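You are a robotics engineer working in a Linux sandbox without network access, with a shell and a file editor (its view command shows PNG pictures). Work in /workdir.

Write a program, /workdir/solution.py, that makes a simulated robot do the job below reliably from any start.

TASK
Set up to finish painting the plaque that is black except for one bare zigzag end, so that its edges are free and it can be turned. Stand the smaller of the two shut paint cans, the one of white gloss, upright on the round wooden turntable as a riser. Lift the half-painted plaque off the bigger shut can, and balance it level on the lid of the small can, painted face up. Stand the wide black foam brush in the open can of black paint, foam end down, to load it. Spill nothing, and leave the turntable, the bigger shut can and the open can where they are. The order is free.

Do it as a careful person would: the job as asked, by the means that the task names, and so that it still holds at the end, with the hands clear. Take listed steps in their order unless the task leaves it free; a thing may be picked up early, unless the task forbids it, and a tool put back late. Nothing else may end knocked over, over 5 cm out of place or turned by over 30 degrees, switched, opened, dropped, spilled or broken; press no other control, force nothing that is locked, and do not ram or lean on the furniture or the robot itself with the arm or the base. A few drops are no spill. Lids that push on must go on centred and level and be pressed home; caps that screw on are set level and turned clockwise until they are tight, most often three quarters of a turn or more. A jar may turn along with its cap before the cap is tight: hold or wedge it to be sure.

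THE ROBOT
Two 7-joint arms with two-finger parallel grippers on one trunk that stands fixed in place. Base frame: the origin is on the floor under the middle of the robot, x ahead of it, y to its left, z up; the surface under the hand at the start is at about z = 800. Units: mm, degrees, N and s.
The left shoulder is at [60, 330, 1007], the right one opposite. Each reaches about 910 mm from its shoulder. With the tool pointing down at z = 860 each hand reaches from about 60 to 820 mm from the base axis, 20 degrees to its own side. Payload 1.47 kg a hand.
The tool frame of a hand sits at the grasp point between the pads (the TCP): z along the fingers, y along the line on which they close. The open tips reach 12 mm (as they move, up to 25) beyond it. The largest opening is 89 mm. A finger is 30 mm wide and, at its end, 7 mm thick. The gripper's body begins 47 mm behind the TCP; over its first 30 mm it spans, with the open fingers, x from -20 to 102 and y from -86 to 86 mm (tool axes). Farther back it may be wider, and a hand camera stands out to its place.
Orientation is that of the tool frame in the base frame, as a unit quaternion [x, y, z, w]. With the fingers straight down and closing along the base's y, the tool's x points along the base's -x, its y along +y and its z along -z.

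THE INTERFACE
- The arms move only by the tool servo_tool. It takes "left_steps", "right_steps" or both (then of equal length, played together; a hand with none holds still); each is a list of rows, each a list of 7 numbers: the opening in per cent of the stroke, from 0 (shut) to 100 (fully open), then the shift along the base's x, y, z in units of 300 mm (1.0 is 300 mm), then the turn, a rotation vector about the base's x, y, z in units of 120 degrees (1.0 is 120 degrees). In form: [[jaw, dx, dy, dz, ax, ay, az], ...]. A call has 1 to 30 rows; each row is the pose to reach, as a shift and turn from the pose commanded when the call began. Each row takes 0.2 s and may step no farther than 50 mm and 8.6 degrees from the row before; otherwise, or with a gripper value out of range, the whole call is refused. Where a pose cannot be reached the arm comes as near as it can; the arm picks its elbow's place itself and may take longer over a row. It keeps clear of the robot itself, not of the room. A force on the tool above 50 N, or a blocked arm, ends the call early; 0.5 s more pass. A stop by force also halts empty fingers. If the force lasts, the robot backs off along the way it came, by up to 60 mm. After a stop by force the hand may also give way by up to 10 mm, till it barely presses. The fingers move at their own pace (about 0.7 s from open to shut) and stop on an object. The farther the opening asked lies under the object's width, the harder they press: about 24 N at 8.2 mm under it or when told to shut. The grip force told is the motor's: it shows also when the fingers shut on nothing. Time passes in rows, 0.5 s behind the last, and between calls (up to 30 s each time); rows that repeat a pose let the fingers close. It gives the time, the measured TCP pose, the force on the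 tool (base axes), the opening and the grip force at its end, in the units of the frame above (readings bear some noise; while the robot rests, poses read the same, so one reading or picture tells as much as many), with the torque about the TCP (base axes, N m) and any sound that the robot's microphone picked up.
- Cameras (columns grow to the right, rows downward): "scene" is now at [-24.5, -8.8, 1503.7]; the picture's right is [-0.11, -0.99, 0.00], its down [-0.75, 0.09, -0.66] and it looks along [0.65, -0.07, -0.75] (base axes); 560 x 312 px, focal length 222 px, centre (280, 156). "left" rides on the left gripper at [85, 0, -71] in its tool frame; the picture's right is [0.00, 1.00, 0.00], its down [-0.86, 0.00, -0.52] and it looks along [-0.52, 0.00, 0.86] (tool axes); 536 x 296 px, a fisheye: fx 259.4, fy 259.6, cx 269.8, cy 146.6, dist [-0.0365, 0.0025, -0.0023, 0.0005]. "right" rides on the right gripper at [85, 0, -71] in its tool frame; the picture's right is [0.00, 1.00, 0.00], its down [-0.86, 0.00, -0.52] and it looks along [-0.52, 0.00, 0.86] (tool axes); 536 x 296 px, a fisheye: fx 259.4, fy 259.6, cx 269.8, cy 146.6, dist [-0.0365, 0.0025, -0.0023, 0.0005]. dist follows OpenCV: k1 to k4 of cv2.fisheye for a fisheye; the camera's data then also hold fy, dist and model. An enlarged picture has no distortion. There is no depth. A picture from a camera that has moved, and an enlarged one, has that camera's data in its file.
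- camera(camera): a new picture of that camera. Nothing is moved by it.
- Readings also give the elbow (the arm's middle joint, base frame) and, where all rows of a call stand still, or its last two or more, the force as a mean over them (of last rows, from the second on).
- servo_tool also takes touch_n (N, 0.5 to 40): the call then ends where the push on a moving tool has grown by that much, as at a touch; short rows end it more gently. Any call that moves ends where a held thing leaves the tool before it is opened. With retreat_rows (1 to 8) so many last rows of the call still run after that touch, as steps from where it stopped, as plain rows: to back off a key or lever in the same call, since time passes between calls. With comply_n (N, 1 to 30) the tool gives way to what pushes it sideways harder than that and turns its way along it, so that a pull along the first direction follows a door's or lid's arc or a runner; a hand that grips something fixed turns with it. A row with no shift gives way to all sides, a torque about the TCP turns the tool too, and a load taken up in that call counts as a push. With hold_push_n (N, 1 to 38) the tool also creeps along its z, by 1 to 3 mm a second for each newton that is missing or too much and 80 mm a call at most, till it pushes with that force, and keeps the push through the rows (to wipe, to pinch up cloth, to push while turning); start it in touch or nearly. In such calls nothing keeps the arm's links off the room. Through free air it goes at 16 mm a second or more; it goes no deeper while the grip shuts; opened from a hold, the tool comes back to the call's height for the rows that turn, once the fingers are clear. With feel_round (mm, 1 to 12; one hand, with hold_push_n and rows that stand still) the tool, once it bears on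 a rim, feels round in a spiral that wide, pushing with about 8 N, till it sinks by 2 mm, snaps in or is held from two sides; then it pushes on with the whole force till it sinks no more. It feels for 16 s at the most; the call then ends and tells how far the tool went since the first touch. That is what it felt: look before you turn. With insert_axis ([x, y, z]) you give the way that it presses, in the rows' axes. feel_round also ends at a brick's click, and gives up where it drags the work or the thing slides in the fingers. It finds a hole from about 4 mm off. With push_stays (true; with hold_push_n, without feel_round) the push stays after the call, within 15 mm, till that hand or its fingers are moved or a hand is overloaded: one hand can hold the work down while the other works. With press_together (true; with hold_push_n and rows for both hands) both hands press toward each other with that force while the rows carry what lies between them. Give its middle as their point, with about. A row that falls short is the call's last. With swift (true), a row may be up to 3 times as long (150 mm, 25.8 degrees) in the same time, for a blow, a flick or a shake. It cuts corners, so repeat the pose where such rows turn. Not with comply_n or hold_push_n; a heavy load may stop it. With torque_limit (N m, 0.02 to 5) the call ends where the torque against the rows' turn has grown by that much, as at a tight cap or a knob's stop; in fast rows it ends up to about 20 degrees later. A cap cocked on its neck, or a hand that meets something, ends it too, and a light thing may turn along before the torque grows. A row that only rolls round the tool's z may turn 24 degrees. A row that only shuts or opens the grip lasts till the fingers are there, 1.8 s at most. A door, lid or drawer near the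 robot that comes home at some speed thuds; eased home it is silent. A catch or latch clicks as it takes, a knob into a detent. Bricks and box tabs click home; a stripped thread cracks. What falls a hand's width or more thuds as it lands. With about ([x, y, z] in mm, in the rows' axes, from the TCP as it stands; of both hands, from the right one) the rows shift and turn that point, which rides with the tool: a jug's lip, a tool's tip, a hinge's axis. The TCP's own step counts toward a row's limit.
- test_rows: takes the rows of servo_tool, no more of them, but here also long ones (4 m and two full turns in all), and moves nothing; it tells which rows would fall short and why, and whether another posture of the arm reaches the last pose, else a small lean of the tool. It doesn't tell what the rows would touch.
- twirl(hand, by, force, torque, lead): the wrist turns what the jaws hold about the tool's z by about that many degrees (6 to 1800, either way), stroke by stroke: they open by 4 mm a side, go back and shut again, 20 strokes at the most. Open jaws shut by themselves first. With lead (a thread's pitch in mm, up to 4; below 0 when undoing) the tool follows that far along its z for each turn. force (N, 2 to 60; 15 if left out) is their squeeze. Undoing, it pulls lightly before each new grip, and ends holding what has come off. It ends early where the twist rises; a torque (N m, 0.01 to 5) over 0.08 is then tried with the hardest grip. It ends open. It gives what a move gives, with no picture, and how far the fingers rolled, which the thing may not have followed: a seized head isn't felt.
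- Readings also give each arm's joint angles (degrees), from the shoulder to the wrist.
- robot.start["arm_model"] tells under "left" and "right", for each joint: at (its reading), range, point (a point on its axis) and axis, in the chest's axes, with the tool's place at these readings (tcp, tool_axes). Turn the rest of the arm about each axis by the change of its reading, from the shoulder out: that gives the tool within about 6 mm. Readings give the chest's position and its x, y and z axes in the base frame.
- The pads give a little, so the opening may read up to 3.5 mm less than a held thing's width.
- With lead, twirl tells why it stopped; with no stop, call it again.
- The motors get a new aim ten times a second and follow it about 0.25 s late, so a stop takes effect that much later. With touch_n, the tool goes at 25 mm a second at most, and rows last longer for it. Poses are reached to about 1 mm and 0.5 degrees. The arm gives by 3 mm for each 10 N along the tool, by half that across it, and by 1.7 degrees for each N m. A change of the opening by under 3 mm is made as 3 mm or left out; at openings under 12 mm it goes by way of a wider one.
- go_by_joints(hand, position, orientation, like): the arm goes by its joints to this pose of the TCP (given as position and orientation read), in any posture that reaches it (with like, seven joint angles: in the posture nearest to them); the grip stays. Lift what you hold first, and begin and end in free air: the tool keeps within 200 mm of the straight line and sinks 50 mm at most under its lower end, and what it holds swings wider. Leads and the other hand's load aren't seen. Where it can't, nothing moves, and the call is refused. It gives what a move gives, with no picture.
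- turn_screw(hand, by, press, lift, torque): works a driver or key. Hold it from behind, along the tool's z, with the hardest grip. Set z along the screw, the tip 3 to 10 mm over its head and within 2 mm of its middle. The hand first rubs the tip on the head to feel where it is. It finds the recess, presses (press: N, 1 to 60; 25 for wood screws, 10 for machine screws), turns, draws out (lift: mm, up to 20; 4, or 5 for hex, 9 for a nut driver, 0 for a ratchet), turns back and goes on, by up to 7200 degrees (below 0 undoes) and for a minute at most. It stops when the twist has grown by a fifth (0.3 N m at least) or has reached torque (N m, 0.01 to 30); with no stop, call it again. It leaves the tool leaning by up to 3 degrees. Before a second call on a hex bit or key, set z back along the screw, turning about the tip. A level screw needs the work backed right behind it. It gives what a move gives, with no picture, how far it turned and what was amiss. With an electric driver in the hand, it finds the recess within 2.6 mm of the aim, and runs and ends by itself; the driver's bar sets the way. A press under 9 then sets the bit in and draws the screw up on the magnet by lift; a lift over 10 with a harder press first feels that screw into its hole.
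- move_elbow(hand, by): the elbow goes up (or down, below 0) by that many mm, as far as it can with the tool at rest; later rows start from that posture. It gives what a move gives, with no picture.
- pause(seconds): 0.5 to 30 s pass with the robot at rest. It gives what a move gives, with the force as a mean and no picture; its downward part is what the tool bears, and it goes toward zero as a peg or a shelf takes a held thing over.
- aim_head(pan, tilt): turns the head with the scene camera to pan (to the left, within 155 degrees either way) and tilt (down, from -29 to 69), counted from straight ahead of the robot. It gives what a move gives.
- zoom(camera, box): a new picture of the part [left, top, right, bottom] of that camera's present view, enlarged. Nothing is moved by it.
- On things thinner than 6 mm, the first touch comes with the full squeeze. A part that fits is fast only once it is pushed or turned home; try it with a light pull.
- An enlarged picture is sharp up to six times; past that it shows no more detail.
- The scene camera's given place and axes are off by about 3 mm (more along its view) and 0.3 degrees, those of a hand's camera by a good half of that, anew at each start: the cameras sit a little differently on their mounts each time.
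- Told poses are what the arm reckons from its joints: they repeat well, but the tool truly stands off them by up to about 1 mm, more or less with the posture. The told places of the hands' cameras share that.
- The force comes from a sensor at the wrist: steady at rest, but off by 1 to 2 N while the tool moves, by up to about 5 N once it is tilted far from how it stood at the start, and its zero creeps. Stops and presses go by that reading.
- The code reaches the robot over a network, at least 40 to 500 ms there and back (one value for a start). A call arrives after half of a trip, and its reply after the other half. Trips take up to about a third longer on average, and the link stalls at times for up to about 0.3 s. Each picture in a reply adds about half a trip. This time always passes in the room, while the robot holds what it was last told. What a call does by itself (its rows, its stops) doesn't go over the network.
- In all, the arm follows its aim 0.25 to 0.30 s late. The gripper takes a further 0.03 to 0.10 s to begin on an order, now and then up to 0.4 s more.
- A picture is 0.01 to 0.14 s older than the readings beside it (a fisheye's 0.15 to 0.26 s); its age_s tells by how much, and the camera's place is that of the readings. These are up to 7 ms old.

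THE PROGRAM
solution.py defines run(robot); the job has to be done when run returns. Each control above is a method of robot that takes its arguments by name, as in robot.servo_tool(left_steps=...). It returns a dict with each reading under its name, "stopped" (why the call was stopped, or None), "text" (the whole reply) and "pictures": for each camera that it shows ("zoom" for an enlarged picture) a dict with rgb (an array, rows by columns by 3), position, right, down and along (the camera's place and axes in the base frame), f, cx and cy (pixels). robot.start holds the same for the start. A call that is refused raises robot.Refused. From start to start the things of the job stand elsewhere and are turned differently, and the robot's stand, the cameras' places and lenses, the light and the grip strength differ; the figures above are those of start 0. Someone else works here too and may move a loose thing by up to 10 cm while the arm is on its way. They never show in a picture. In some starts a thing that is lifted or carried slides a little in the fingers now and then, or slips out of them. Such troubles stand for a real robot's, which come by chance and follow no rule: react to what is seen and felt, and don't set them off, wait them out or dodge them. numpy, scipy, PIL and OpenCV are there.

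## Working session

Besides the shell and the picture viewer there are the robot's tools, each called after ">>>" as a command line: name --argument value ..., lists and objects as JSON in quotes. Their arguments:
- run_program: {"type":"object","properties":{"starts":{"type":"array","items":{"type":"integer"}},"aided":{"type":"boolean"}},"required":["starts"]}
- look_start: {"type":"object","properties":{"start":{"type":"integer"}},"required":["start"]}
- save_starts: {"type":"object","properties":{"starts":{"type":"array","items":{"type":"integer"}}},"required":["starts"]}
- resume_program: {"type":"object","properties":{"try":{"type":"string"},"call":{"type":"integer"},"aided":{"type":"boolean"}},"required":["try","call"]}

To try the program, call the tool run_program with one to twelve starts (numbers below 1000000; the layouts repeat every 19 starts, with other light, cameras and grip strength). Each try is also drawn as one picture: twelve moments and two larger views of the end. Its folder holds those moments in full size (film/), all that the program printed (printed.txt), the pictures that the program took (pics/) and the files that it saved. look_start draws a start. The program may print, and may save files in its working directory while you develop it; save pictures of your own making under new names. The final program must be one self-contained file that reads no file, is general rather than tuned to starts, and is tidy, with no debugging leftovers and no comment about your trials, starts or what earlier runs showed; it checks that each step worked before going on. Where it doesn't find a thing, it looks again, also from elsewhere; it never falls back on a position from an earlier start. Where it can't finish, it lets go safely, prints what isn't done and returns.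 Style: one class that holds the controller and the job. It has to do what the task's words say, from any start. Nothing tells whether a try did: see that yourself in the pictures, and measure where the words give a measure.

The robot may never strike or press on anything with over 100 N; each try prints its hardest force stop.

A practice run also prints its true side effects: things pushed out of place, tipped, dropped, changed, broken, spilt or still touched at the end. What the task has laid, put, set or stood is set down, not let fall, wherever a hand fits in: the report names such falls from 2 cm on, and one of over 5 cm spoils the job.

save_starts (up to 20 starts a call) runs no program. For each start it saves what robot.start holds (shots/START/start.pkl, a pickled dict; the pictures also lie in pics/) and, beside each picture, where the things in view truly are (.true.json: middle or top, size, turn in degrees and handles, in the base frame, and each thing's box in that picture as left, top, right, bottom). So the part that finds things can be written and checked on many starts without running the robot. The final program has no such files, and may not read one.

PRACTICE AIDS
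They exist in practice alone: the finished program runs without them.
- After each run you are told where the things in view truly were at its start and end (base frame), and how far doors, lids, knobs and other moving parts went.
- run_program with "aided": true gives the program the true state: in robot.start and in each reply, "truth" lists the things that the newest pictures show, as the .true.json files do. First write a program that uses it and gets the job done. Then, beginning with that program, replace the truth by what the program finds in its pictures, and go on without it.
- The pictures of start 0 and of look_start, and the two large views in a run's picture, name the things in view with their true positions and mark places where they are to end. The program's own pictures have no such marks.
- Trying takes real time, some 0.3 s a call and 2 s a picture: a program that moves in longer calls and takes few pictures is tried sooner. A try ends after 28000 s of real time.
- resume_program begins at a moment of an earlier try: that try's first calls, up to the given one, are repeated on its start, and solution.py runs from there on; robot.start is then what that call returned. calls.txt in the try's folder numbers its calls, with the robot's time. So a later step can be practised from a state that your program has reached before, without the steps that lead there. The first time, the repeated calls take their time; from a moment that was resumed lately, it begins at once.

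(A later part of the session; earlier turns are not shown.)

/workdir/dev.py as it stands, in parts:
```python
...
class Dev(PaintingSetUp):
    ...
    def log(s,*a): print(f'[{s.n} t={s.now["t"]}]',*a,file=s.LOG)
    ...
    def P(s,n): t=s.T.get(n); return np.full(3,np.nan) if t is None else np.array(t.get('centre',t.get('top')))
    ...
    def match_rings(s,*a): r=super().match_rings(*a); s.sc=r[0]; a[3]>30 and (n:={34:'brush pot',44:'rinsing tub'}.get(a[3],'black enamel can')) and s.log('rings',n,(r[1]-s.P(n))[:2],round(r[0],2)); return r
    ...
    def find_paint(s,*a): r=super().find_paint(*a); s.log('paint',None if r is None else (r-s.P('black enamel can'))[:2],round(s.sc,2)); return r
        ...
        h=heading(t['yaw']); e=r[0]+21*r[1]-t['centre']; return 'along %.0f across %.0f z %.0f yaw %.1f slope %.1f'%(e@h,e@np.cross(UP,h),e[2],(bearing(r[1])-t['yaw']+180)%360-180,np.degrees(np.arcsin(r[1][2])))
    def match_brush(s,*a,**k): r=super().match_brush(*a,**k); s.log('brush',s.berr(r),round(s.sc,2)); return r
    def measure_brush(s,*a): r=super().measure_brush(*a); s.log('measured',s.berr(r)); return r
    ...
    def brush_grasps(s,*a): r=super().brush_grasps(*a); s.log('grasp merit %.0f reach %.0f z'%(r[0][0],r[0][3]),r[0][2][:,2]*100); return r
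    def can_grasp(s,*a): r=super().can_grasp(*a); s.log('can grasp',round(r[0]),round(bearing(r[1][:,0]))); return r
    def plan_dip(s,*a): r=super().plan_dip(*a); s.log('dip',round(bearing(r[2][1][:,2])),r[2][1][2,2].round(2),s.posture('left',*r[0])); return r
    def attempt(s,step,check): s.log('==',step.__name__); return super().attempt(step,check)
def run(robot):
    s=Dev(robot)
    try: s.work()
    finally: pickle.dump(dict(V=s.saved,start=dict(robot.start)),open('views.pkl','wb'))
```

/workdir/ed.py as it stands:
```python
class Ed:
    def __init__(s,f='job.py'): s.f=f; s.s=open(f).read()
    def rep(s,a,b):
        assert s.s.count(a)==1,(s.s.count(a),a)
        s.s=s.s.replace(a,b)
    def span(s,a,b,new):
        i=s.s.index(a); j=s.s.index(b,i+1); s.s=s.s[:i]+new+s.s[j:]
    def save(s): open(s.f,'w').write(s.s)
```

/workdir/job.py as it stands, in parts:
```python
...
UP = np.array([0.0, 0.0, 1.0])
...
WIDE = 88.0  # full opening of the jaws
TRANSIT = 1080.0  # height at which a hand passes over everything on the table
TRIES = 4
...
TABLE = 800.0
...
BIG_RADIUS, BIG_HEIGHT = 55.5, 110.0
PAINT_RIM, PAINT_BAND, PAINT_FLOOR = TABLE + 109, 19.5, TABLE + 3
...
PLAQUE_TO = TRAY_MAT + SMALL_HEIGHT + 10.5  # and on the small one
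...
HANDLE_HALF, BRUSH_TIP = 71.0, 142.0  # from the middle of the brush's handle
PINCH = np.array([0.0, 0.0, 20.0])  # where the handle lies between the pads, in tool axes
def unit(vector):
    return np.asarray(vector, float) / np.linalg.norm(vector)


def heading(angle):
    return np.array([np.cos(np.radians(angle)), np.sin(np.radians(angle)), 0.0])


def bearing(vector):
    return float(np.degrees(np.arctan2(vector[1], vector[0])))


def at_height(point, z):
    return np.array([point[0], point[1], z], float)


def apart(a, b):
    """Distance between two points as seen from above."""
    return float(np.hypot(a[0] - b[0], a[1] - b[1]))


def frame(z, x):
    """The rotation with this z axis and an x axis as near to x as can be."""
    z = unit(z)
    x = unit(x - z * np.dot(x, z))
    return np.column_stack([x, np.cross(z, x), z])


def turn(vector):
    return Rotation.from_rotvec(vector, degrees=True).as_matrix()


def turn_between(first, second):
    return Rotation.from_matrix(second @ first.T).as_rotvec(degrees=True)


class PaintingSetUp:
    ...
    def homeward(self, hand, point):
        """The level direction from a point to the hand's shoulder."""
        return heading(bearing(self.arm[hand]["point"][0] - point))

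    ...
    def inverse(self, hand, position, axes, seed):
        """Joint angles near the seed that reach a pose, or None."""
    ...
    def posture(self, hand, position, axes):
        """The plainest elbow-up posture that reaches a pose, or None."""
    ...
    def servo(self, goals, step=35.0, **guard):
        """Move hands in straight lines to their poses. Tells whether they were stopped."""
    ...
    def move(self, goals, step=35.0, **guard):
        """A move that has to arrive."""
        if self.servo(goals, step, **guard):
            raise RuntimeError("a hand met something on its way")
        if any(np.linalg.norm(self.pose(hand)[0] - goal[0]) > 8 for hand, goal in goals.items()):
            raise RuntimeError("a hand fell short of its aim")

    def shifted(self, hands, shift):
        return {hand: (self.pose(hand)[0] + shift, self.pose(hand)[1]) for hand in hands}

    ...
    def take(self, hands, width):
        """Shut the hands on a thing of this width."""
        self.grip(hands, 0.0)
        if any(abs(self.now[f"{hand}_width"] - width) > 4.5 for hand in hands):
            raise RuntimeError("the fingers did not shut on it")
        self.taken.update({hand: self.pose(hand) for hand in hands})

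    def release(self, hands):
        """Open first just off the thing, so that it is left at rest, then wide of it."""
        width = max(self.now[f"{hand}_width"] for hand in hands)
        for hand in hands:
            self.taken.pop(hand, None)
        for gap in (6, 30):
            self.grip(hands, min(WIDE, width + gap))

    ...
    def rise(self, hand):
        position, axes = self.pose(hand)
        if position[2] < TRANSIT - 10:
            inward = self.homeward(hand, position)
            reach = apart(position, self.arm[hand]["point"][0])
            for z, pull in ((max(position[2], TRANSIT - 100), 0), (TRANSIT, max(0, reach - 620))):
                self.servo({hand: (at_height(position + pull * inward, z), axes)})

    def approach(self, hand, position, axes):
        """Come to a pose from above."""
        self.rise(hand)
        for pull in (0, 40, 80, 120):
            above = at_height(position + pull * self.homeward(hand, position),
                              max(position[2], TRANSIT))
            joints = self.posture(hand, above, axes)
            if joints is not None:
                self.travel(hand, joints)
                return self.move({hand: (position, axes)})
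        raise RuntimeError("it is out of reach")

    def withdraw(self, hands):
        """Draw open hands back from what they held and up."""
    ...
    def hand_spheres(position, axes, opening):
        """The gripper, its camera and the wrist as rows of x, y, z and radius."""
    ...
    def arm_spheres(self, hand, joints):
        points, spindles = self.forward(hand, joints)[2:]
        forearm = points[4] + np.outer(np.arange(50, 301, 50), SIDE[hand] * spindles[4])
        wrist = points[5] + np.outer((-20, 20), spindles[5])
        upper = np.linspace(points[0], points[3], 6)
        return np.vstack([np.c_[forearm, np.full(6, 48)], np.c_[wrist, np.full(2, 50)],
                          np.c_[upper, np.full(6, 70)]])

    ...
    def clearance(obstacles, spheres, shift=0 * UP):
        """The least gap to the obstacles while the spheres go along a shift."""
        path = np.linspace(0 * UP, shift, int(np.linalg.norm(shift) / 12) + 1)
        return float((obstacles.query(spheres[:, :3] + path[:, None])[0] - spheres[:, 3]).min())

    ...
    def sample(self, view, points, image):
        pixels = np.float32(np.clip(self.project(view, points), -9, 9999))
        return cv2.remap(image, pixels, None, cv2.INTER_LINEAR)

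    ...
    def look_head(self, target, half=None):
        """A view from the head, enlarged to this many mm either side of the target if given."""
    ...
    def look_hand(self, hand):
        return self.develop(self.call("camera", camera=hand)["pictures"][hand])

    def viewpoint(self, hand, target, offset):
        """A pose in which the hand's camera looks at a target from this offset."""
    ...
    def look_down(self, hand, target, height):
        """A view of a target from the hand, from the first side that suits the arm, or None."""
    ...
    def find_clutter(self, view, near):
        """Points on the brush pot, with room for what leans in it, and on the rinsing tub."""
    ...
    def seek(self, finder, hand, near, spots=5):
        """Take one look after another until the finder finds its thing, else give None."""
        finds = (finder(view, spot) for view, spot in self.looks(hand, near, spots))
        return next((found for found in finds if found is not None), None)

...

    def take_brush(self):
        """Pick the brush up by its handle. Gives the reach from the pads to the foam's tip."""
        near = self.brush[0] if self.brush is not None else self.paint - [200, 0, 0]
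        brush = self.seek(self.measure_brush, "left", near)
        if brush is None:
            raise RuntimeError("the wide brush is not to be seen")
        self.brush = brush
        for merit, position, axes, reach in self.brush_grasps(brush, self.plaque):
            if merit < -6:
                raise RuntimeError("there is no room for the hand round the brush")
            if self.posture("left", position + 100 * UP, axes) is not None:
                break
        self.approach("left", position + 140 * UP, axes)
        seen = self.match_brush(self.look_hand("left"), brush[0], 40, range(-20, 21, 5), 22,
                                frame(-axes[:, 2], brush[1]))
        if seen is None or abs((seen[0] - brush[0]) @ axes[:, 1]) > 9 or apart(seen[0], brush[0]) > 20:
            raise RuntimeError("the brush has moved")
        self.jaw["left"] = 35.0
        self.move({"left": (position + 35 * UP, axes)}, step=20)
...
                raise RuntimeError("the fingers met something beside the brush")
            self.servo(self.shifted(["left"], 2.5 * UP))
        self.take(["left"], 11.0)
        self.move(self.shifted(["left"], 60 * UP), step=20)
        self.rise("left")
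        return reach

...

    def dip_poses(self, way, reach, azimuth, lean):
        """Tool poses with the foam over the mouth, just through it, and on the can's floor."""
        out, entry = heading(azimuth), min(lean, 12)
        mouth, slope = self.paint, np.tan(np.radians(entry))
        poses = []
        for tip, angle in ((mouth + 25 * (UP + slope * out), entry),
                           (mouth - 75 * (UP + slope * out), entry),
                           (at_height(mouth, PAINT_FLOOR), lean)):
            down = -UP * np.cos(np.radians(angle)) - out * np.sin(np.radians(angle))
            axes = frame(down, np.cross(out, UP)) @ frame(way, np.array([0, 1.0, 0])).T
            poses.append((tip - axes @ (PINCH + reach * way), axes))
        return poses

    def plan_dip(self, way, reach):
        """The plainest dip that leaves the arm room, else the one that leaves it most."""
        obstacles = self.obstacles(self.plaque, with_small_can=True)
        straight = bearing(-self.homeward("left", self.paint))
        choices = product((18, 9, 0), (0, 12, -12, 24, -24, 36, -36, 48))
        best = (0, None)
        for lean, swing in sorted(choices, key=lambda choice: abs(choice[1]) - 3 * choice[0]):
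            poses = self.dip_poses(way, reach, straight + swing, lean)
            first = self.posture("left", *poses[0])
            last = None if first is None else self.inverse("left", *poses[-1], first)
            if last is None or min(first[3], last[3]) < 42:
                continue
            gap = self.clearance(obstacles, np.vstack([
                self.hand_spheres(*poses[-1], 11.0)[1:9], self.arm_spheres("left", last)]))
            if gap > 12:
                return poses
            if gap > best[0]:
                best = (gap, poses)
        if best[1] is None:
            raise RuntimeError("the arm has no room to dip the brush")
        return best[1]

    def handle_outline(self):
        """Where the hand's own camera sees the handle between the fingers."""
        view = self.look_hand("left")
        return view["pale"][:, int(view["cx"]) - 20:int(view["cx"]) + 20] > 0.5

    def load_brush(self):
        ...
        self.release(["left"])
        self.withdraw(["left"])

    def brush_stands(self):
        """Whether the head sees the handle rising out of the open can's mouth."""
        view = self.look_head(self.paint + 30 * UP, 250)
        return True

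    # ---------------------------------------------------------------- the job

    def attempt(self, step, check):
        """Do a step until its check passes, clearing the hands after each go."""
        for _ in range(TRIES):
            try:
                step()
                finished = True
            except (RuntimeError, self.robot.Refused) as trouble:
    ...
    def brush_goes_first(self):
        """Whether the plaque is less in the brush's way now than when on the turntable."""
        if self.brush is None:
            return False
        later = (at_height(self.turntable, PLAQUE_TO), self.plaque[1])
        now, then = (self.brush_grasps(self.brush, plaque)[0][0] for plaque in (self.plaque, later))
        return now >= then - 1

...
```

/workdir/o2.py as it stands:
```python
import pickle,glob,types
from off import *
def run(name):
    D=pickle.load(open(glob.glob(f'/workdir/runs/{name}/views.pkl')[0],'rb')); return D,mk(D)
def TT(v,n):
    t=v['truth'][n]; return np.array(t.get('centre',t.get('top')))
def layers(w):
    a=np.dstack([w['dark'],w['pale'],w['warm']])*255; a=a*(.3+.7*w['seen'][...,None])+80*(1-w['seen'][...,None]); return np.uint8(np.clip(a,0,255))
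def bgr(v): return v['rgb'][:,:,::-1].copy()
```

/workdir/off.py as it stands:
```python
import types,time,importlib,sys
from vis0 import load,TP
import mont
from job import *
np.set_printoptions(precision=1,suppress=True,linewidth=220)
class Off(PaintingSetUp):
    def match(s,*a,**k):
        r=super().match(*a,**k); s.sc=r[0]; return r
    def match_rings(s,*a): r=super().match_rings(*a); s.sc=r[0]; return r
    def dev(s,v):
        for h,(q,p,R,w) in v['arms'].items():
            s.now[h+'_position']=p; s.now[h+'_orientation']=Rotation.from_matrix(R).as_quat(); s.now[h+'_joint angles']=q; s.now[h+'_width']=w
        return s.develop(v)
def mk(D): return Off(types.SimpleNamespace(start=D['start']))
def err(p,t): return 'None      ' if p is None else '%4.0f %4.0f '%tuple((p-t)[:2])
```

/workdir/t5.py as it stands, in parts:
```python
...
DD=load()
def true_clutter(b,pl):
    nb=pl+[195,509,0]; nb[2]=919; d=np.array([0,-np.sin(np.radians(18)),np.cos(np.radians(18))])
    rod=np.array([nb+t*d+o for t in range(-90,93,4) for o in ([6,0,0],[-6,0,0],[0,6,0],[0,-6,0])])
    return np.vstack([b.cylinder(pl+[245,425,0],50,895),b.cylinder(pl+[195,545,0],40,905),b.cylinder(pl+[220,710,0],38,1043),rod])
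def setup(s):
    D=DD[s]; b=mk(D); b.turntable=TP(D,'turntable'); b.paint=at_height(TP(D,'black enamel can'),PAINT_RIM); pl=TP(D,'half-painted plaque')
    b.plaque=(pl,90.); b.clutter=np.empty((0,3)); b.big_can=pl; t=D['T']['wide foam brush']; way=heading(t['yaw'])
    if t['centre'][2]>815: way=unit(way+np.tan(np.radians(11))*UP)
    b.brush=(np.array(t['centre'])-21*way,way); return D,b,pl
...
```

View /workdir/v/a.png

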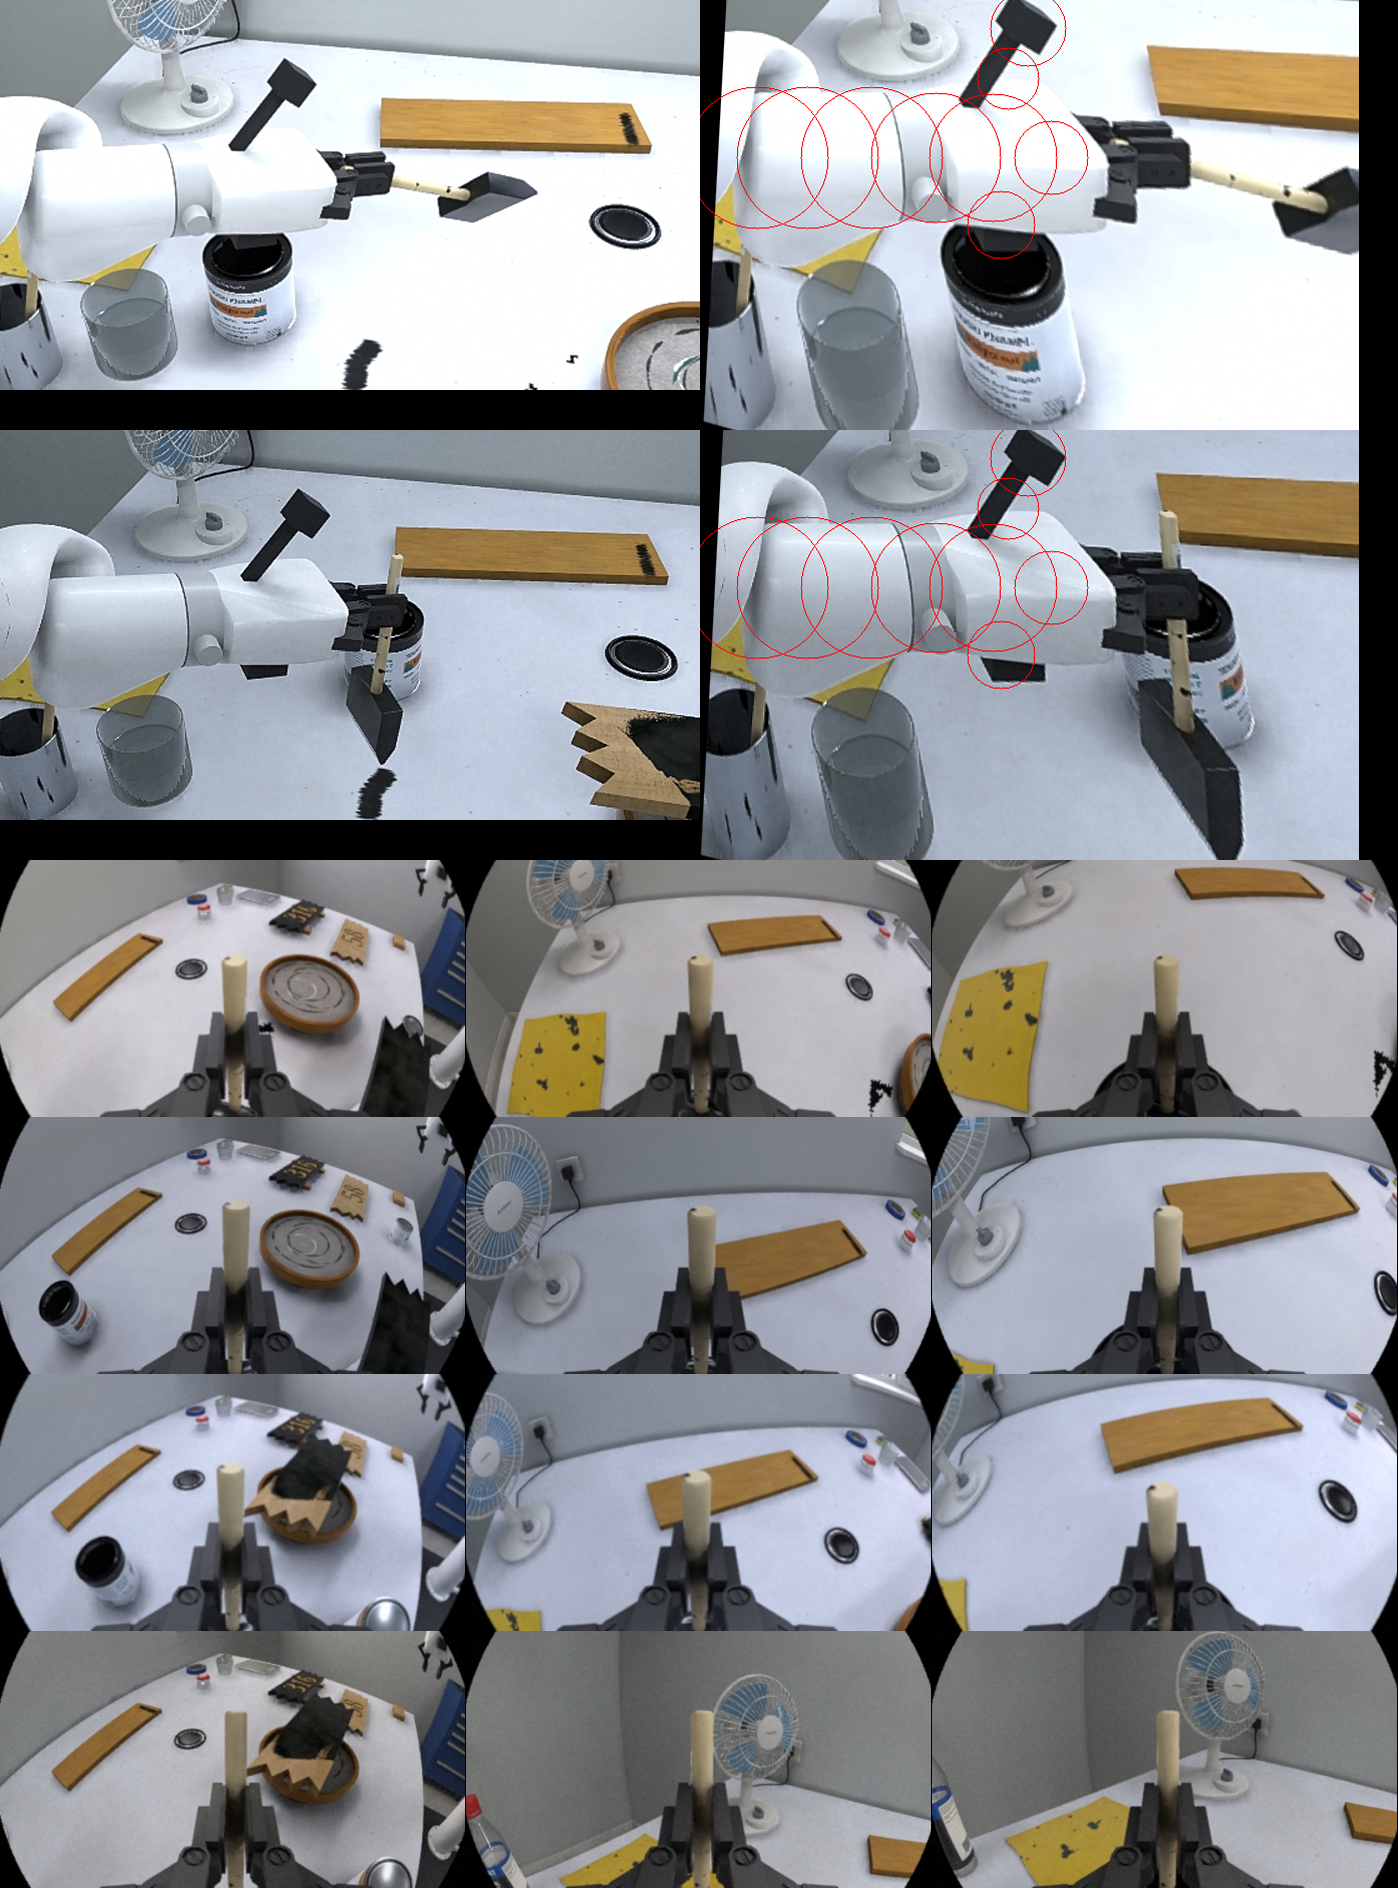

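```bash
cd /workdir && python3 - <<'E'
from ed import Ed
e=Ed()
e.rep('''    def match_brush(''','''    def find_mouth(self, view):
        """The open can's mouth in a close view, where the paint may glare: by its rim."""
        score, centre = self.match_rings(view, self.paint, 130, 42, BIG_RADIUS + 1.5)
        return centre if score > 0.4 else None

    def match_brush(''')
e.span("    def take_brush(","    # ---------------------------------------------------------------- the job",'''    def dip_poses(self, way, reach, azimuth, lean):
        """Tool poses with the foam over the mouth, just through it, and on the can's floor."""
        out, entry = heading(azimuth), min(lean, 12)
        slant = UP + np.tan(np.radians(entry)) * out
        poses = []
        for tip, angle in ((self.paint + 40 * slant, entry), (self.paint - 72 * slant, entry),
                           (at_height(self.paint - 20 * out, PAINT_FLOOR), lean)):
            down = -UP * np.cos(np.radians(angle)) - out * np.sin(np.radians(angle))
            axes = frame(down, np.cross(out, UP)) @ frame(way, np.array([0, 1.0, 0])).T
            poses.append((tip - axes @ (PINCH + reach * way), axes))
        return poses

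    def plan_dip(self, way, reach):
        """The plainest dip that leaves the arm room, for a tip at way and reach in tool axes."""
        obstacles = self.obstacles(self.plaque, with_small_can=True)
        straight = bearing(-self.homeward("left", self.paint))
        choices = product((24, 18, 12, 6), (0, 12, -12, 24, -24, 36, -36))
        for lean, swing in sorted(choices, key=lambda choice: abs(choice[1]) - 3 * choice[0]):
            poses = self.dip_poses(way, reach, straight + swing, lean)
            if self.clearance(obstacles, self.hand_spheres(*poses[-1], 11.0)[1:9]) < 10:
                continue
            first = self.posture("left", *poses[0])
            last = None if first is None else self.inverse("left", *poses[-1], first)
            if last is None or min(first[3], last[3]) < 42:
                continue
            arm = self.arm_spheres("left", last)
            if min(self.clearance(obstacles, arm), (arm[:, 2] - arm[:, 3]).min() - TABLE) > 20:
                return poses
        return None

    def take_brush(self):
        """Pick the brush up by its handle. Gives the way and reach to its tip, in tool axes."""
        near = self.brush[0] if self.brush is not None else self.paint - [200, 0, 0]
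        brush = self.seek(self.measure_brush, "left", near)
        if brush is None:
            raise RuntimeError("the wide brush is not to be seen")
        self.brush = brush
        for merit, position, axes, reach in self.brush_grasps(brush, self.plaque):
            if merit < -6:
                raise RuntimeError("there is no room for the hand round the brush")
            if (self.posture("left", position + 100 * UP, axes) is not None
                    and self.plan_dip(axes.T @ brush[1], reach) is not None):
                break
        self.approach("left", position + 140 * UP, axes)
        seen = self.match_brush(self.look_hand("left"), brush[0], 40, range(-20, 21, 5), 22,
                                frame(-axes[:, 2], brush[1]))
        if seen is None or abs((seen[0] - brush[0]) @ axes[:, 1]) > 9 or apart(seen[0], brush[0]) > 20:
            raise RuntimeError("the brush has moved")
        self.jaw["left"] = 35.0
        self.move({"left": (position + 35 * UP, axes)}, step=20)
        if self.servo({"left": (position - 10 * UP, axes)}, step=3, touch_n=4):
            if self.pose("left")[0][2] > position[2] + 7:
                raise RuntimeError("the fingers met something beside the brush")
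            self.servo(self.shifted(["left"], 2.5 * UP))
        self.take(["left"], 11.0)
        self.move(self.shifted(["left"], 60 * UP), step=20)
        return axes.T @ brush[1], reach

    def watch_dip(self):
        """Bring the right hand's camera to see the hanging brush and the open can from aside."""
        target, side = self.paint + 100 * UP, bearing(self.pose("left")[1][:, 1])
        for back in (15, 30, 45, 0, 60):
            pose = self.viewpoint("right", target, 330 * heading(side - back) + 250 * UP)
            if pose is not None:
                self.jaw["right"] = WIDE
                return self.approach("right", *pose)
        raise RuntimeError("the other hand cannot get a view of the brush")

    def brush_in_hand(self, view, reach):
        """The way and the reach to the tip of the held brush as a view has it, in tool axes."""
        position, axes = self.pose("left")
        pinch = position + axes @ PINCH
        seen = self.match_brush(view, pinch, 70, range(-90, 91, 5), 8,
                                frame(axes[:, 1], -axes[:, 0]))
        if seen is None:
            raise RuntimeError("the brush is not to be seen in the hand")
        tip = seen[0] + BRUSH_TIP * seen[1] - pinch
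        measured = np.linalg.norm(tip)
        return axes.T @ unit(tip), measured if abs(measured - reach) > 8 else reach

    def load_brush(self):
        """Take the brush by its handle and lower it, foam first, to the floor of the open can."""
        rough = self.find_paint(self.look_head(self.paint, 300), self.paint, 130)
        self.paint = self.paint if rough is None else rough
        view = self.look_down("left", self.paint, 330)
        mouth = view and self.find_mouth(view)
        if mouth is None:
            raise RuntimeError("the open can is not to be seen from the hand")
        self.paint = mouth

        way, reach = self.take_brush()
        for look in range(2 * TRIES):
            poses = self.plan_dip(way, reach)
            if poses is None:
                raise RuntimeError("the arm has no room to dip the brush")
            self.approach("left", *poses[0])
            if not look:
                self.watch_dip()
            view = self.look_hand("right")
            tip, mouth = reach * way, self.find_mouth(view)
            way, reach = self.brush_in_hand(view, reach)
            if mouth is not None and apart(mouth, self.paint) > 12:
                self.paint = mouth
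            elif np.linalg.norm(reach * way - tip) < 10:
                break
        else:
            raise RuntimeError("the brush does not keep still in the fingers")
        self.move({"left": poses[1]}, step=8, touch_n=3.5)
        self.servo({"left": poses[2]}, step=4, touch_n=3.5)
        self.release(["left"])
        self.withdraw(["left"])

    def brush_stands(self):
        """Whether the head sees the handle lean out of the open can's mouth, to any side."""
        view = self.look_head(self.paint, 220)
        mouth = self.find_paint(view, self.paint, 40)
        if mouth is None:
            return False
        handles = [mouth + 38 * heading(side) + np.outer(np.arange(0, 70, 4), way)
                   for side, lean in product(range(0, 360, 4), range(10, 41, 4))
                   for way in [unit(UP + np.tan(np.radians(lean)) * heading(side))]]
        self.last = self.sample(view, np.array(handles), view["pale"]).mean(1).max()
        return self.last > 0.7

''')
e.rep('''        """Come to a pose from above."""
        self.rise(hand)
''','''        """Come to a pose from above, or straight if the hand is nearly there."""
        here, tool = self.pose(hand)
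        if (min(here[2], position[2]) > TRANSIT - 20 and apart(here, position) < 60
                and np.linalg.norm(turn_between(tool, axes)) < 15):
            return self.move({hand: (position, axes)})
        self.rise(hand)
''')
e.save()
d=Ed('dev.py')
d.span("    def plan_dip(","    def attempt(",'''    def plan_dip(s,*a): r=super().plan_dip(*a); s.log('dip',r and (round(bearing(r[2][1][:,2])),round(np.degrees(np.arcsin(-r[2][1][2,2]))),s.posture('left',*r[0]))); return r
    def brush_stands(s): r=super().brush_stands(); s.log('stands',r,getattr(s,'last',0)); return r
''')
d.save()
E
cat > t6.py <<'E'
from t5 import *
for s in DD:
    D,b,pl=setup(s)
    b.clutter=b.find_clutter(b.dev(D['V']['Sfl']),np.array([600,450,800.]))
    C=cKDTree(true_clutter(b,pl)); first=b.brush_goes_first()
    if not first: b.plaque=(at_height(b.turntable,PLAQUE_TO),90.); b.small_can=b.turntable+74*UP
    t0=time.time()
    for m,p,R,reach in b.brush_grasps(b.brush,b.plaque):
        way=R.T@b.brush[1]; P=b.posture('left',p+100*UP,R) is not None and b.plan_dip(way,reach)
        if P: break
    t0=time.time()-t0
    g=b.clearance(C,b.hand_spheres(p,R,35.),150*UP)
    q=b.posture('left',*P[0]); q2=b.inverse('left',*P[-1],q)
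    sp=np.vstack([b.hand_spheres(*P[-1],41.),b.arm_spheres('left',q2)])
    target, side = b.paint + 100 * UP, bearing(P[0][1][:, 1])
    for back in (15,30,45,0,60):
        pose=b.viewpoint('right',target,330*heading(side-back)+250*UP)
        if pose: break
    qr=b.posture('right',*pose); SR=np.vstack([b.hand_spheres(*pose,88.),b.arm_spheres('right',qr)]); SL=np.vstack([b.hand_spheres(*P[0],11.),b.arm_spheres('left',q)])
    gap=(np.linalg.norm(SR[:,None,:3]-SL[None,:,:3],axis=2)-SR[:,None,3]-SL[None,:,3]).min()
    print(s,'%.1fs'%t0,'first' if first else 'last ','merit %.0f reach %.0f pitch %.0f gap %.0f'%(m,reach,np.degrees(np.arcsin(way[2])),g),'| az %.0f/%.0f tool %.0f'%(bearing(P[2][1][:,2]),bearing(-b.homeward('left',b.paint)),np.degrees(np.arcsin(-P[2][1][2,2]))),'gap %.0f'%b.clearance(C,sp),'known %.0f'%b.clearance(b.obstacles(b.plaque,True),np.vstack([sp[1:9],sp[-14:]])),'low %.0f'%(sp[:,2]-sp[:,3]).min(),'| back',back,pose[0].round(),qr.round(),'arms %.0f low %.0f'%(gap,(SR[:,2]-SR[:,3])[:-6].min()))
E
python3 t6.py; python3 - <<'E'
from o2 import *
for s in (8,11,14,9,17):
    D,b=run(f'013_start{s}')
    for v in D['V']:
        if v['by'][-2] in('brush_stands','load_brush') and 'dist' not in v:
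            b.paint=at_height(TT(v,'black enamel can'),909); b.look_head=lambda *a: b.dev(v); b.last=-1
            print(s,v['n'],v['by'][-2],b.brush_stands(),round(float(b.last),2),round(b.sc,2))
E
```

```text
0 0.2s first merit 20 reach 162 pitch 0 gap 187 | az 6/6 tool 24 gap 45 known 31 low 933 | back 45 [ 670.  197. 1166.] [ 18.  40.  25.  79. -31. -20.  12.] arms 93 low 1064
1 0.1s first merit 17 reach 182 pitch 0 gap 20 | az 2/2 tool 24 gap 63 known 45 low 937 | back 45 [ 660.  161. 1166.] [ 29.  32.   5.  88. -32. -27.  25.] arms 84 low 1065
2 0.1s first merit 20 reach 162 pitch 0 gap 296 | az -13/-13 tool 24 gap 183 known 31 low 933 | back 30 [ 598.  -36. 1167.] [ 11.   8.  -0. 121. -53. -46.  39.] arms 146 low 1071
3 0.1s first merit 20 reach 162 pitch 0 gap 152 | az 2/2 tool 24 gap 52 known 31 low 933 | back 45 [ 661.  158. 1168.] [ 28.  31.   5.  89. -32. -27.  25.] arms 93 low 1067
4 0.1s first merit 19 reach 152 pitch 0 gap 68 | az 6/6 tool 24 gap 69 known 26 low 924 | back 45 [ 556.  186. 1168.] [ 41.  19.   1. 108. -17. -32.  13.] arms 95 low 1065
5 0.1s first merit 20 reach 162 pitch 0 gap 206 | az -11/-11 tool 24 gap 125 known 31 low 933 | back 45 [ 591.   33. 1167.] [ 35.   6.  -0. 126.   1. -37.  -1.] arms 93 low 1067
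6 0.1s first merit 18 reach 142 pitch 0 gap 306 | az 1/1 tool 24 gap 52 known 22 low 915 | back 45 [ 530.  152. 1167.] [ 45.  12.  -0. 119.  -3. -35.   2.] arms 95 low 1067
7 0.1s first merit 20 reach 162 pitch 0 gap 84 | az -12/-12 tool 24 gap 97 known 31 low 933 | back 45 [ 607.   18. 1167.] [ 32.   7.   0. 125.  -2. -36.   2.] arms 93 low 1067
8 0.2s first merit 20 reach 162 pitch -0 gap 319 | az -6/-6 tool 24 gap 67 known 31 low 933 | back 30 [ 507.   52. 1168.] [ 26.   1.  -1. 130. -45. -44.  32.] arms 146 low 1069
9 0.2s last  merit 15 reach 142 pitch -12 gap 271 | az 8/-4 tool 12 gap 73 known 10 low 862 | back 60 [ 647.  110. 1167.] [ 35.  22.   0. 104.  -5. -31.   4.] arms 56 low 1066
10 0.1s first merit 20 reach 162 pitch 0 gap 111 | az -17/-17 tool 24 gap 170 known 31 low 933 | back 30 [ 582.  -72. 1168.] [  9.   2.  -1. 129. -51. -47.  37.] arms 146 low 1071
11 0.2s first merit 20 reach 162 pitch 0 gap 261 | az -7/-7 tool 24 gap 103 known 31 low 933 | back 45 [ 705.   58. 1168.] [ 22.  27.   3.  96. -27. -29.  21.] arms 93 low 1066
12 0.1s last  merit 20 reach 162 pitch 0 gap 173 | az -16/-16 tool 24 gap 120 known 31 low 933 | back 30 [ 571.  -64. 1166.] [ 11.   1.  -1. 131. -50. -47.  35.] arms 146 low 1069
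13 0.1s first merit 20 reach 162 pitch 0 gap 97 | az -22/-22 tool 24 gap 224 known 31 low 933 | back 15 [ 641. -140. 1226.] [ 11.  23.   2.  50.  13.  90. 142.] arms 157 low 1208
14 0.1s last  merit 20 reach 162 pitch 0 gap 226 | az -14/-14 tool 24 gap 110 known 31 low 933 | back 30 [ 638.  -50. 1166.] [  7.  15.   1. 111. -59. -46.  44.] arms 147 low 1074
16 0.2s first merit 20 reach 162 pitch 0 gap 210 | az -10/-10 tool 24 gap 137 known 31 low 933 | back 45 [ 644.   32. 1167.] [ 28.  14.   0. 116. -11. -34.   8.] arms 92 low 1065
17 0.2s last  merit 17 reach 162 pitch -12 gap 25 | az 28/4 tool 6 gap 36 known 17 low 857 | back 60 [ 596.  145. 1166.] [ 26.  25.   2.  97. -54. -37.  43.] arms 46 low 1073
18 0.1s first merit 20 reach 162 pitch 0 gap 69 | az -7/-7 tool 24 gap 136 known 31 low 933 | back 30 [ 609.   23. 1168.] [ 15.  16.   1. 109. -58. -45.  44.] arms 146 low 1076
34 0.2s first merit 20 reach 162 pitch 0 gap 236 | az -17/-17 tool 24 gap 146 known 31 low 933 | back 45 [ 609.  -31. 1168.] [ 29.   3.   0. 130.   0. -37.  -0.] arms 93 low 1068
8 30 load_brush False 0.0 0.74
8 82 load_brush False 0.0 0.74
8 126 load_brush True 0.73 0.61
8 131 load_brush False -1.0 0.32
8 142 brush_stands True 1.0 0.63
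8 208 brush_stands True 1.0 0.63
11 26 load_brush False 0.05 0.69
11 67 load_brush False -1.0 0.47
11 72 load_brush False -1.0 0.29
11 83 brush_stands True 1.0 0.6
11 151 brush_stands True 1.0 0.6
14 119 load_brush False 0.26 0.73
14 159 load_brush False 0.16 0.53
14 164 load_brush False -1.0 0.33
14 175 brush_stands True 1.0 0.62
14 179 brush_stands True 1.0 0.63
9 128 load_brush False 0.0 0.73
9 170 load_brush False -1.0 0.23
9 175 load_brush False -1.0 0.17
9 187 brush_stands True 1.0 0.63
9 191 brush_stands True 1.0 0.63
17 86 load_brush False 0.23 0.69
17 126 load_brush False -1.0 0.12
17 131 load_brush False -1.0 0.15
17 143 brush_stands True 1.0 0.58
17 147 brush_stands True 1.0 0.58
```

```bash
cd /workdir && python3 - <<'E'
from ed import Ed
e=Ed()
e.rep('''        for upright in (1, -1):
            axes = frame(-offset, upright * np.cross(UP, offset)) @ mount.T
''','''        for roll in (0, 180, 90, 270):
            axes = frame(-offset, np.cross(UP, offset)) @ turn(roll * UP) @ mount.T
''')
e.rep("330 * heading(side - back) + 250 * UP","380 * heading(side - back) + 250 * UP")
e.rep("for back in (15, 30, 45, 0, 60):","for back in (15, 30, 45, 60):")
e.rep('''        mouth = self.find_paint(view, self.paint, 40)
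        if mouth is None:
            return False
''','''        mouth = self.find_paint(view, self.paint, 40)
        mouth = self.paint if mouth is None else mouth
''')
e.save()
E
sed -i 's/330\*heading/380*heading/; s/(15,30,45,0,60)/(15,30,45,60)/' t6.py; python3 t6.py | cut -d'|' -f3
```

```text
 back 15 [ 756.  123. 1201.] [28. 41.  7. 51. 17. 28. 46.] arms 202 low 1146
 back 15 [ 741.   81. 1201.] [26. 31.  7. 68. 20. 21. 45.] arms 195 low 1146
 back 15 [ 611.  -80. 1201.] [ 26.  -9.  -1. 121.   7.   7.  64.] arms 202 low 1146
 back 15 [ 742.   78. 1201.] [26. 30.  7. 69. 20. 21. 45.] arms 203 low 1146
 back 15 [ 642.  111. 1201.] [33. 15.  5. 91. 23. 14. 44.] arms 207 low 1146
 back 15 [ 652.  -63. 1201.] [ 25.  -1.   1. 111.  19.   8.  52.] arms 203 low 1146
 back 15 [ 612.   71. 1203.] [ 35.   5.   2. 103.  19.  10.  51.] arms 210 low 1147
 back 15 [ 666.  -79. 1201.] [ 23.   1.   0. 110.  21.   8.  49.] arms 203 low 1145
 back 15 [ 570.   14. 1233.] [ 26.  20.   3.  54.  16.  86. 140.] arms 202 low 1215
 back 15 [ 788.  -11. 1203.] [21. 34. -2. 60. 46. 37. 18.] arms 215 low 1147
 back 15 [ 635. -122. 1232.] [ 11.  20.   3.  54.  17.  87. 137.] arms 201 low 1215
 back 15 [ 773.  -34. 1201.] [17. 25.  6. 77. 22. 18. 44.] arms 203 low 1146
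 back 15 [ 625. -112. 1233.] [ 12.  18.   3.  57.  17.  86. 138.] arms 200 low 1215
 back 15 [ 612. -179. 1233.] [  7.   9.   1.  69.  18.  83. 136.] arms 200 low 1215
 back 15 [ 650.  -94. 1201.] [ 23.  -3.  -0. 114.  18.   8.  52.] arms 202 low 1146
 back 15 [ 708.  -64. 1202.] [20.  9.  4. 98. 24. 12. 44.] arms 202 low 1147
 back 30 [ 690.   82. 1201.] [32. 21. -1. 79. 46. 27. 19.] arms 161 low 1146
 back 15 [ 628.  -21. 1202.] [ 29.  -1.   0. 112.  15.   8.  56.] arms 203 low 1147
 back 15 [ 661. -135. 1202.] [ 20.  -4.  -0. 115.  21.   8.  49.] arms 203 low 1146
```

>>> run_program --starts '[8,9,17,14,0]' --aided true

```text
start 8: the program ran to its end; ended at 245 s after 152 calls; force stops 0; side effects: none; picture: runs/014_start8/film.png
truly, at the start (base frame, mm): white enamel can middle [282.0, -308.0, 836.0], turned -162.0 degrees; turntable top [584.0, -289.0, 857.0], turned -90.0 degrees; half-painted plaque middle [330.0, -30.0, 921.0], turned -90.0 degrees; white enamel can lid middle [282.0, -308.0, 872.0], turned -162.0 degrees; wide foam brush middle [588.0, -86.0, 822.0], turned -41.0 degrees; black enamel can middle [665.0, 271.0, 854.0], turned -97.0 degrees; varnish can middle [330.0, -30.0, 854.0], turned -90.0 degrees; wide foam brush head middle [650.0, -140.0, 839.0]; turntable tray middle [584.0, -289.0, 851.0], turned to 0.0 degrees (shut 0.0, open 360.0); middle table drawer middle [410.0, -150.0, 701.0], slid to 0.0 (shut 0.0, open 320.0)
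truly, at the end (base frame, mm): white enamel can middle [586.0, -285.0, 893.0], turned -161.0 degrees; turntable top [584.0, -289.0, 857.0], turned -91.0 degrees; half-painted plaque middle [587.0, -281.0, 942.0], turned -90.0 degrees; white enamel can lid middle [586.0, -285.0, 929.0], turned -161.0 degrees; wide foam brush middle [702.0, 275.0, 905.0], turned -176.0 degrees; black enamel can middle [665.0, 271.0, 854.0], turned -97.0 degrees; lid middle [550.0, 680.0, 1035.0], turned -50.0 degrees; spirits bottle middle [550.0, 680.0, 921.0], turned -50.0 degrees; paint can key middle [350.0, 498.0, 803.0], turned -90.0 degrees; stir stick middle [260.0, 500.0, 802.0], turned -90.0 degrees; narrow foam brush middle [525.0, 479.0, 919.0], turned 90.0 degrees; brush pot middle [525.0, 515.0, 852.0], turned -90.0 degrees; bare plaque middle [535.0, -770.0, 809.0], turned -88.0 degrees; sanding block middle [300.0, -950.0, 815.0], turned -90.0 degrees
truly, parts that move: turntable tray turns from 0 (shut) to 360 (open) degrees: 0 at the start, -0.8 to 0.5 on the way, -0.8 at the end; middle table drawer slides from 0 (shut) to 320 (open) mm: 0 at the start, 0 to 0 on the way, 0 at the end; left table drawer slides from 0 (shut) to 320 (open) mm: 0 at the start, 0 to 0 on the way, 0 at the end; right table drawer slides from 0 (shut) to 320 (open) mm: 0 at the start, 0 to 0 on the way, 0 at the end
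[59] servo_tool slid brush [-46.   1.  16.] [-33.   0.  55.] 74

start 9: the program ran to its end; ended at 312 s after 181 calls; force stops 0; side effects: none; picture: runs/014_start9/film.png
truly, at the start (base frame, mm): white enamel can middle [310.0, -218.0, 836.0], turned -87.0 degrees; turntable top [584.0, -289.0, 857.0], turned -90.0 degrees; half-painted plaque middle [330.0, -30.0, 921.0], turned -90.0 degrees; white enamel can lid middle [310.0, -218.0, 872.0], turned -87.0 degrees; wide foam brush middle [508.0, 26.0, 808.0], turned 31.0 degrees; black enamel can middle [860.0, 275.0, 854.0], turned -54.0 degrees; varnish can middle [330.0, -30.0, 854.0], turned -90.0 degrees; turntable tray middle [584.0, -289.0, 851.0], turned to -0.0 degrees (shut 0.0, open 360.0); wide foam brush head middle [579.0, 69.0, 811.0]
truly, at the end (base frame, mm): white enamel can middle [586.0, -288.0, 893.0], turned -87.0 degrees; turntable top [584.0, -289.0, 857.0], turned -90.0 degrees; half-painted plaque middle [585.0, -284.0, 942.0], turned -90.0 degrees; wide foam brush middle [895.0, 281.0, 904.0], turned -172.0 degrees; black enamel can middle [860.0, 275.0, 854.0], turned -54.0 degrees; lid middle [550.0, 680.0, 1035.0], turned -50.0 degrees; spirits bottle middle [550.0, 680.0, 921.0], turned -50.0 degrees; paint can key middle [350.0, 498.0, 803.0], turned -90.0 degrees; stir stick middle [260.0, 500.0, 802.0], turned -90.0 degrees; narrow foam brush middle [525.0, 479.0, 919.0], turned 90.0 degrees; brush pot middle [525.0, 515.0, 852.0], turned -90.0 degrees; bare plaque middle [535.0, -770.0, 809.0], turned -88.0 degrees; sanding block middle [300.0, -950.0, 815.0], turned -90.0 degrees
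truly, parts that move: turntable tray turns from 0 (shut) to 360 (open) degrees: -0 at the start, -0 to 0.1 on the way, 0.1 at the end; left table drawer slides from 0 (shut) to 320 (open) mm: 0 at the start, 0 to 0 on the way, 0 at the end; right table drawer slides from 0 (shut) to 320 (open) mm: 0 at the start, 0 to 0 on the way, 0 at the end; middle table drawer slides from 0 (shut) to 320 (open) mm: 0 at the start, 0 to 0 on the way, 0 at the end; desk fan vanes turns from 0 (shut) to 180 (open) degrees: 0 at the start, 0 to 0 on the way, 0 at the end; desk fan speed dial turns from 0 (shut) to 120 (open) degrees: 0 at the start, 0 to 0 on the way, 0 at the end

start 17: the program ran to its end; ended at 234 s after 138 calls; force stops 0; side effects: none; picture: runs/014_start17/film.png
truly, at the start (base frame, mm): white enamel can middle [492.0, -451.0, 836.0], turned -115.0 degrees; turntable top [584.0, -289.0, 857.0], turned -90.0 degrees; half-painted plaque middle [330.0, -30.0, 921.0], turned -90.0 degrees; white enamel can lid middle [492.0, -451.0, 872.0], turned -115.0 degrees; wide foam brush middle [485.0, 220.0, 808.0], turned -126.0 degrees; black enamel can middle [739.0, 374.0, 854.0], turned -175.0 degrees; varnish can middle [330.0, -30.0, 854.0], turned -90.0 degrees; wide foam brush head middle [435.0, 153.0, 811.0]; turntable tray middle [584.0, -289.0, 851.0], turned to -0.0 degrees (shut 0.0, open 360.0)
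truly, at the end (base frame, mm): white enamel can middle [586.0, -290.0, 893.0], turned -114.0 degrees; turntable top [584.0, -289.0, 857.0], turned -90.0 degrees; half-painted plaque middle [585.0, -287.0, 942.0], turned -90.0 degrees; wide foam brush middle [770.0, 391.0, 903.0], turned -152.0 degrees; black enamel can middle [739.0, 374.0, 854.0], turned -175.0 degrees; lid middle [550.0, 680.0, 1035.0], turned -50.0 degrees; spirits bottle middle [550.0, 680.0, 921.0], turned -50.0 degrees; paint can key middle [350.0, 498.0, 803.0], turned -90.0 degrees; stir stick middle [260.0, 500.0, 802.0], turned -90.0 degrees; narrow foam brush middle [525.0, 479.0, 919.0], turned 90.0 degrees; brush pot middle [525.0, 515.0, 852.0], turned -90.0 degrees; bare plaque middle [535.0, -770.0, 809.0], turned -88.0 degrees; sanding block middle [300.0, -950.0, 815.0], turned -90.0 degrees
truly, parts that move: turntable tray turns from 0 (shut) to 360 (open) degrees: -0 at the start, -0 to 0.4 on the way, 0.4 at the end; right table drawer slides from 0 (shut) to 320 (open) mm: 0 at the start, 0 to 0 on the way, 0 at the end; middle table drawer slides from 0 (shut) to 320 (open) mm: 0 at the start, 0 to 0 on the way, 0 at the end; left table drawer slides from 0 (shut) to 320 (open) mm: 0 at the start, 0 to 0 on the way, 0 at the end; desk fan vanes turns from 0 (shut) to 180 (open) degrees: 0 at the start, 0 to 0 on the way, 0 at the end; desk fan speed dial turns from 0 (shut) to 120 (open) degrees: 0 at the start, 0 to 0 on the way, 0 at the end
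[122] servo_tool moved brush [753.0, 382.0, 918.0] [770. 391. 903.] -152.0 54

start 14: the program ran to its end; ended at 370 s after 199 calls; force stops 0; side effects: none; picture: runs/014_start14/film.png
truly, at the start (base frame, mm): white enamel can middle [261.0, -455.0, 836.0], turned -11.0 degrees; turntable top [584.0, -289.0, 857.0], turned -90.0 degrees; half-painted plaque middle [330.0, -30.0, 921.0], turned -90.0 degrees; white enamel can lid middle [261.0, -455.0, 872.0], turned -11.0 degrees; wide foam brush middle [488.0, 83.0, 808.0], turned 145.0 degrees; black enamel can middle [823.0, 146.0, 854.0], turned -4.0 degrees; varnish can middle [330.0, -30.0, 854.0], turned -90.0 degrees; wide foam brush head middle [420.0, 131.0, 811.0]; sanding block middle [300.0, -950.0, 815.0], turned -90.0 degrees
truly, at the end (base frame, mm): white enamel can middle [584.0, -290.0, 893.0], turned -11.0 degrees; turntable top [584.0, -289.0, 857.0], turned -90.0 degrees; half-painted plaque middle [583.0, -286.0, 942.0], turned -90.0 degrees; wide foam brush middle [858.0, 139.0, 905.0], turned 168.0 degrees; black enamel can middle [823.0, 146.0, 854.0], turned -4.0 degrees; lid middle [550.0, 680.0, 1035.0], turned -50.0 degrees; spirits bottle middle [550.0, 680.0, 921.0], turned -50.0 degrees; paint can key middle [350.0, 498.0, 803.0], turned -90.0 degrees; stir stick middle [260.0, 500.0, 802.0], turned -90.0 degrees; narrow foam brush middle [525.0, 479.0, 919.0], turned 90.0 degrees; brush pot middle [525.0, 515.0, 852.0], turned -90.0 degrees; bare plaque middle [535.0, -770.0, 809.0], turned -88.0 degrees; sanding block middle [300.0, -950.0, 815.0], turned -90.0 degrees
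truly, parts that move: left table drawer slides from 0 (shut) to 320 (open) mm: 0 at the start, 0 to 0 on the way, 0 at the end; turntable tray turns from 0 (shut) to 360 (open) degrees: -0 at the start, -0 to -0 on the way, 0 at the end; middle table drawer slides from 0 (shut) to 320 (open) mm: 0 at the start, 0 to 0 on the way, 0 at the end
load_brush: the brush is not to be seen in the hand
[128] go_by_joints moved brush [850.0, 141.0, 1068.0] [ 768.   82. 1056.] 157.0 57
[129] go_by_joints moved brush [768.0, 82.0, 1056.0] [ 641.   62. 1066.] 150.0 32
[130] go_by_joints moved brush [641.0, 62.0, 1066.0] [ 488.   84. 1062.] 144.0 11
[131] servo_tool moved brush [488.0, 84.0, 1062.0] [488.  85. 869.] 144.0 11
[132] servo_tool moved brush [488.0, 85.0, 869.0] [488.  85. 814.] 144.0 5

start 0: the program ran to its end; ended at 212 s after 140 calls; force stops 0; side effects: none; picture: runs/014_start0/film.png
truly, at the start (base frame, mm): white enamel can middle [345.0, -580.0, 836.0], turned 34.0 degrees; turntable top [634.0, -239.0, 857.0], turned -90.0 degrees; half-painted plaque middle [380.0, 20.0, 921.0], turned -90.0 degrees; white enamel can lid middle [345.0, -580.0, 872.0], turned 34.0 degrees; wide foam brush middle [634.0, 52.0, 809.0], turned -82.0 degrees; black enamel can middle [841.0, 406.0, 854.0], turned 153.0 degrees; varnish can middle [380.0, 20.0, 854.0], turned -90.0 degrees
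truly, at the end (base frame, mm): white enamel can middle [634.0, -236.0, 893.0], turned 34.0 degrees; turntable top [634.0, -239.0, 857.0], turned -90.0 degrees; half-painted plaque middle [635.0, -231.0, 942.0], turned -90.0 degrees; wide foam brush middle [877.0, 406.0, 905.0], turned -179.0 degrees; black enamel can middle [841.0, 406.0, 854.0], turned 153.0 degrees; lid middle [600.0, 730.0, 1035.0], turned -50.0 degrees; stir stick middle [310.0, 550.0, 802.0], turned -90.0 degrees; paint can key middle [400.0, 548.0, 803.0], turned -90.0 degrees; narrow foam brush middle [575.0, 529.0, 919.0], turned 90.0 degrees; spirits bottle middle [600.0, 730.0, 921.0], turned -50.0 degrees; sanding block middle [350.0, -900.0, 815.0], turned -90.0 degrees; brush pot middle [575.0, 565.0, 852.0], turned -90.0 degrees; bare plaque middle [585.0, -720.0, 809.0], turned -88.0 degrees
truly, parts that move: left table drawer slides from 0 (shut) to 320 (open) mm: 0 at the start, 0 to 0 on the way, 0 at the end; turntable tray turns from 0 (shut) to 360 (open) degrees: 0.1 at the start, 0.1 to 0.4 on the way, 0.4 at the end; middle table drawer slides from 0 (shut) to 320 (open) mm: 0 at the start, 0 to 0 on the way, 0 at the end; desk fan vanes turns from 0 (shut) to 180 (open) degrees: 0 at the start, 0 to 0 on the way, 0 at the end; desk fan speed dial turns from 0 (shut) to 120 (open) degrees: 0 at the start, 0 to 0 on the way, 0 at the end; right table drawer slides from 0 (shut) to 320 (open) mm: 0 at the start, 0 to 0 on the way, 0 at the end
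```

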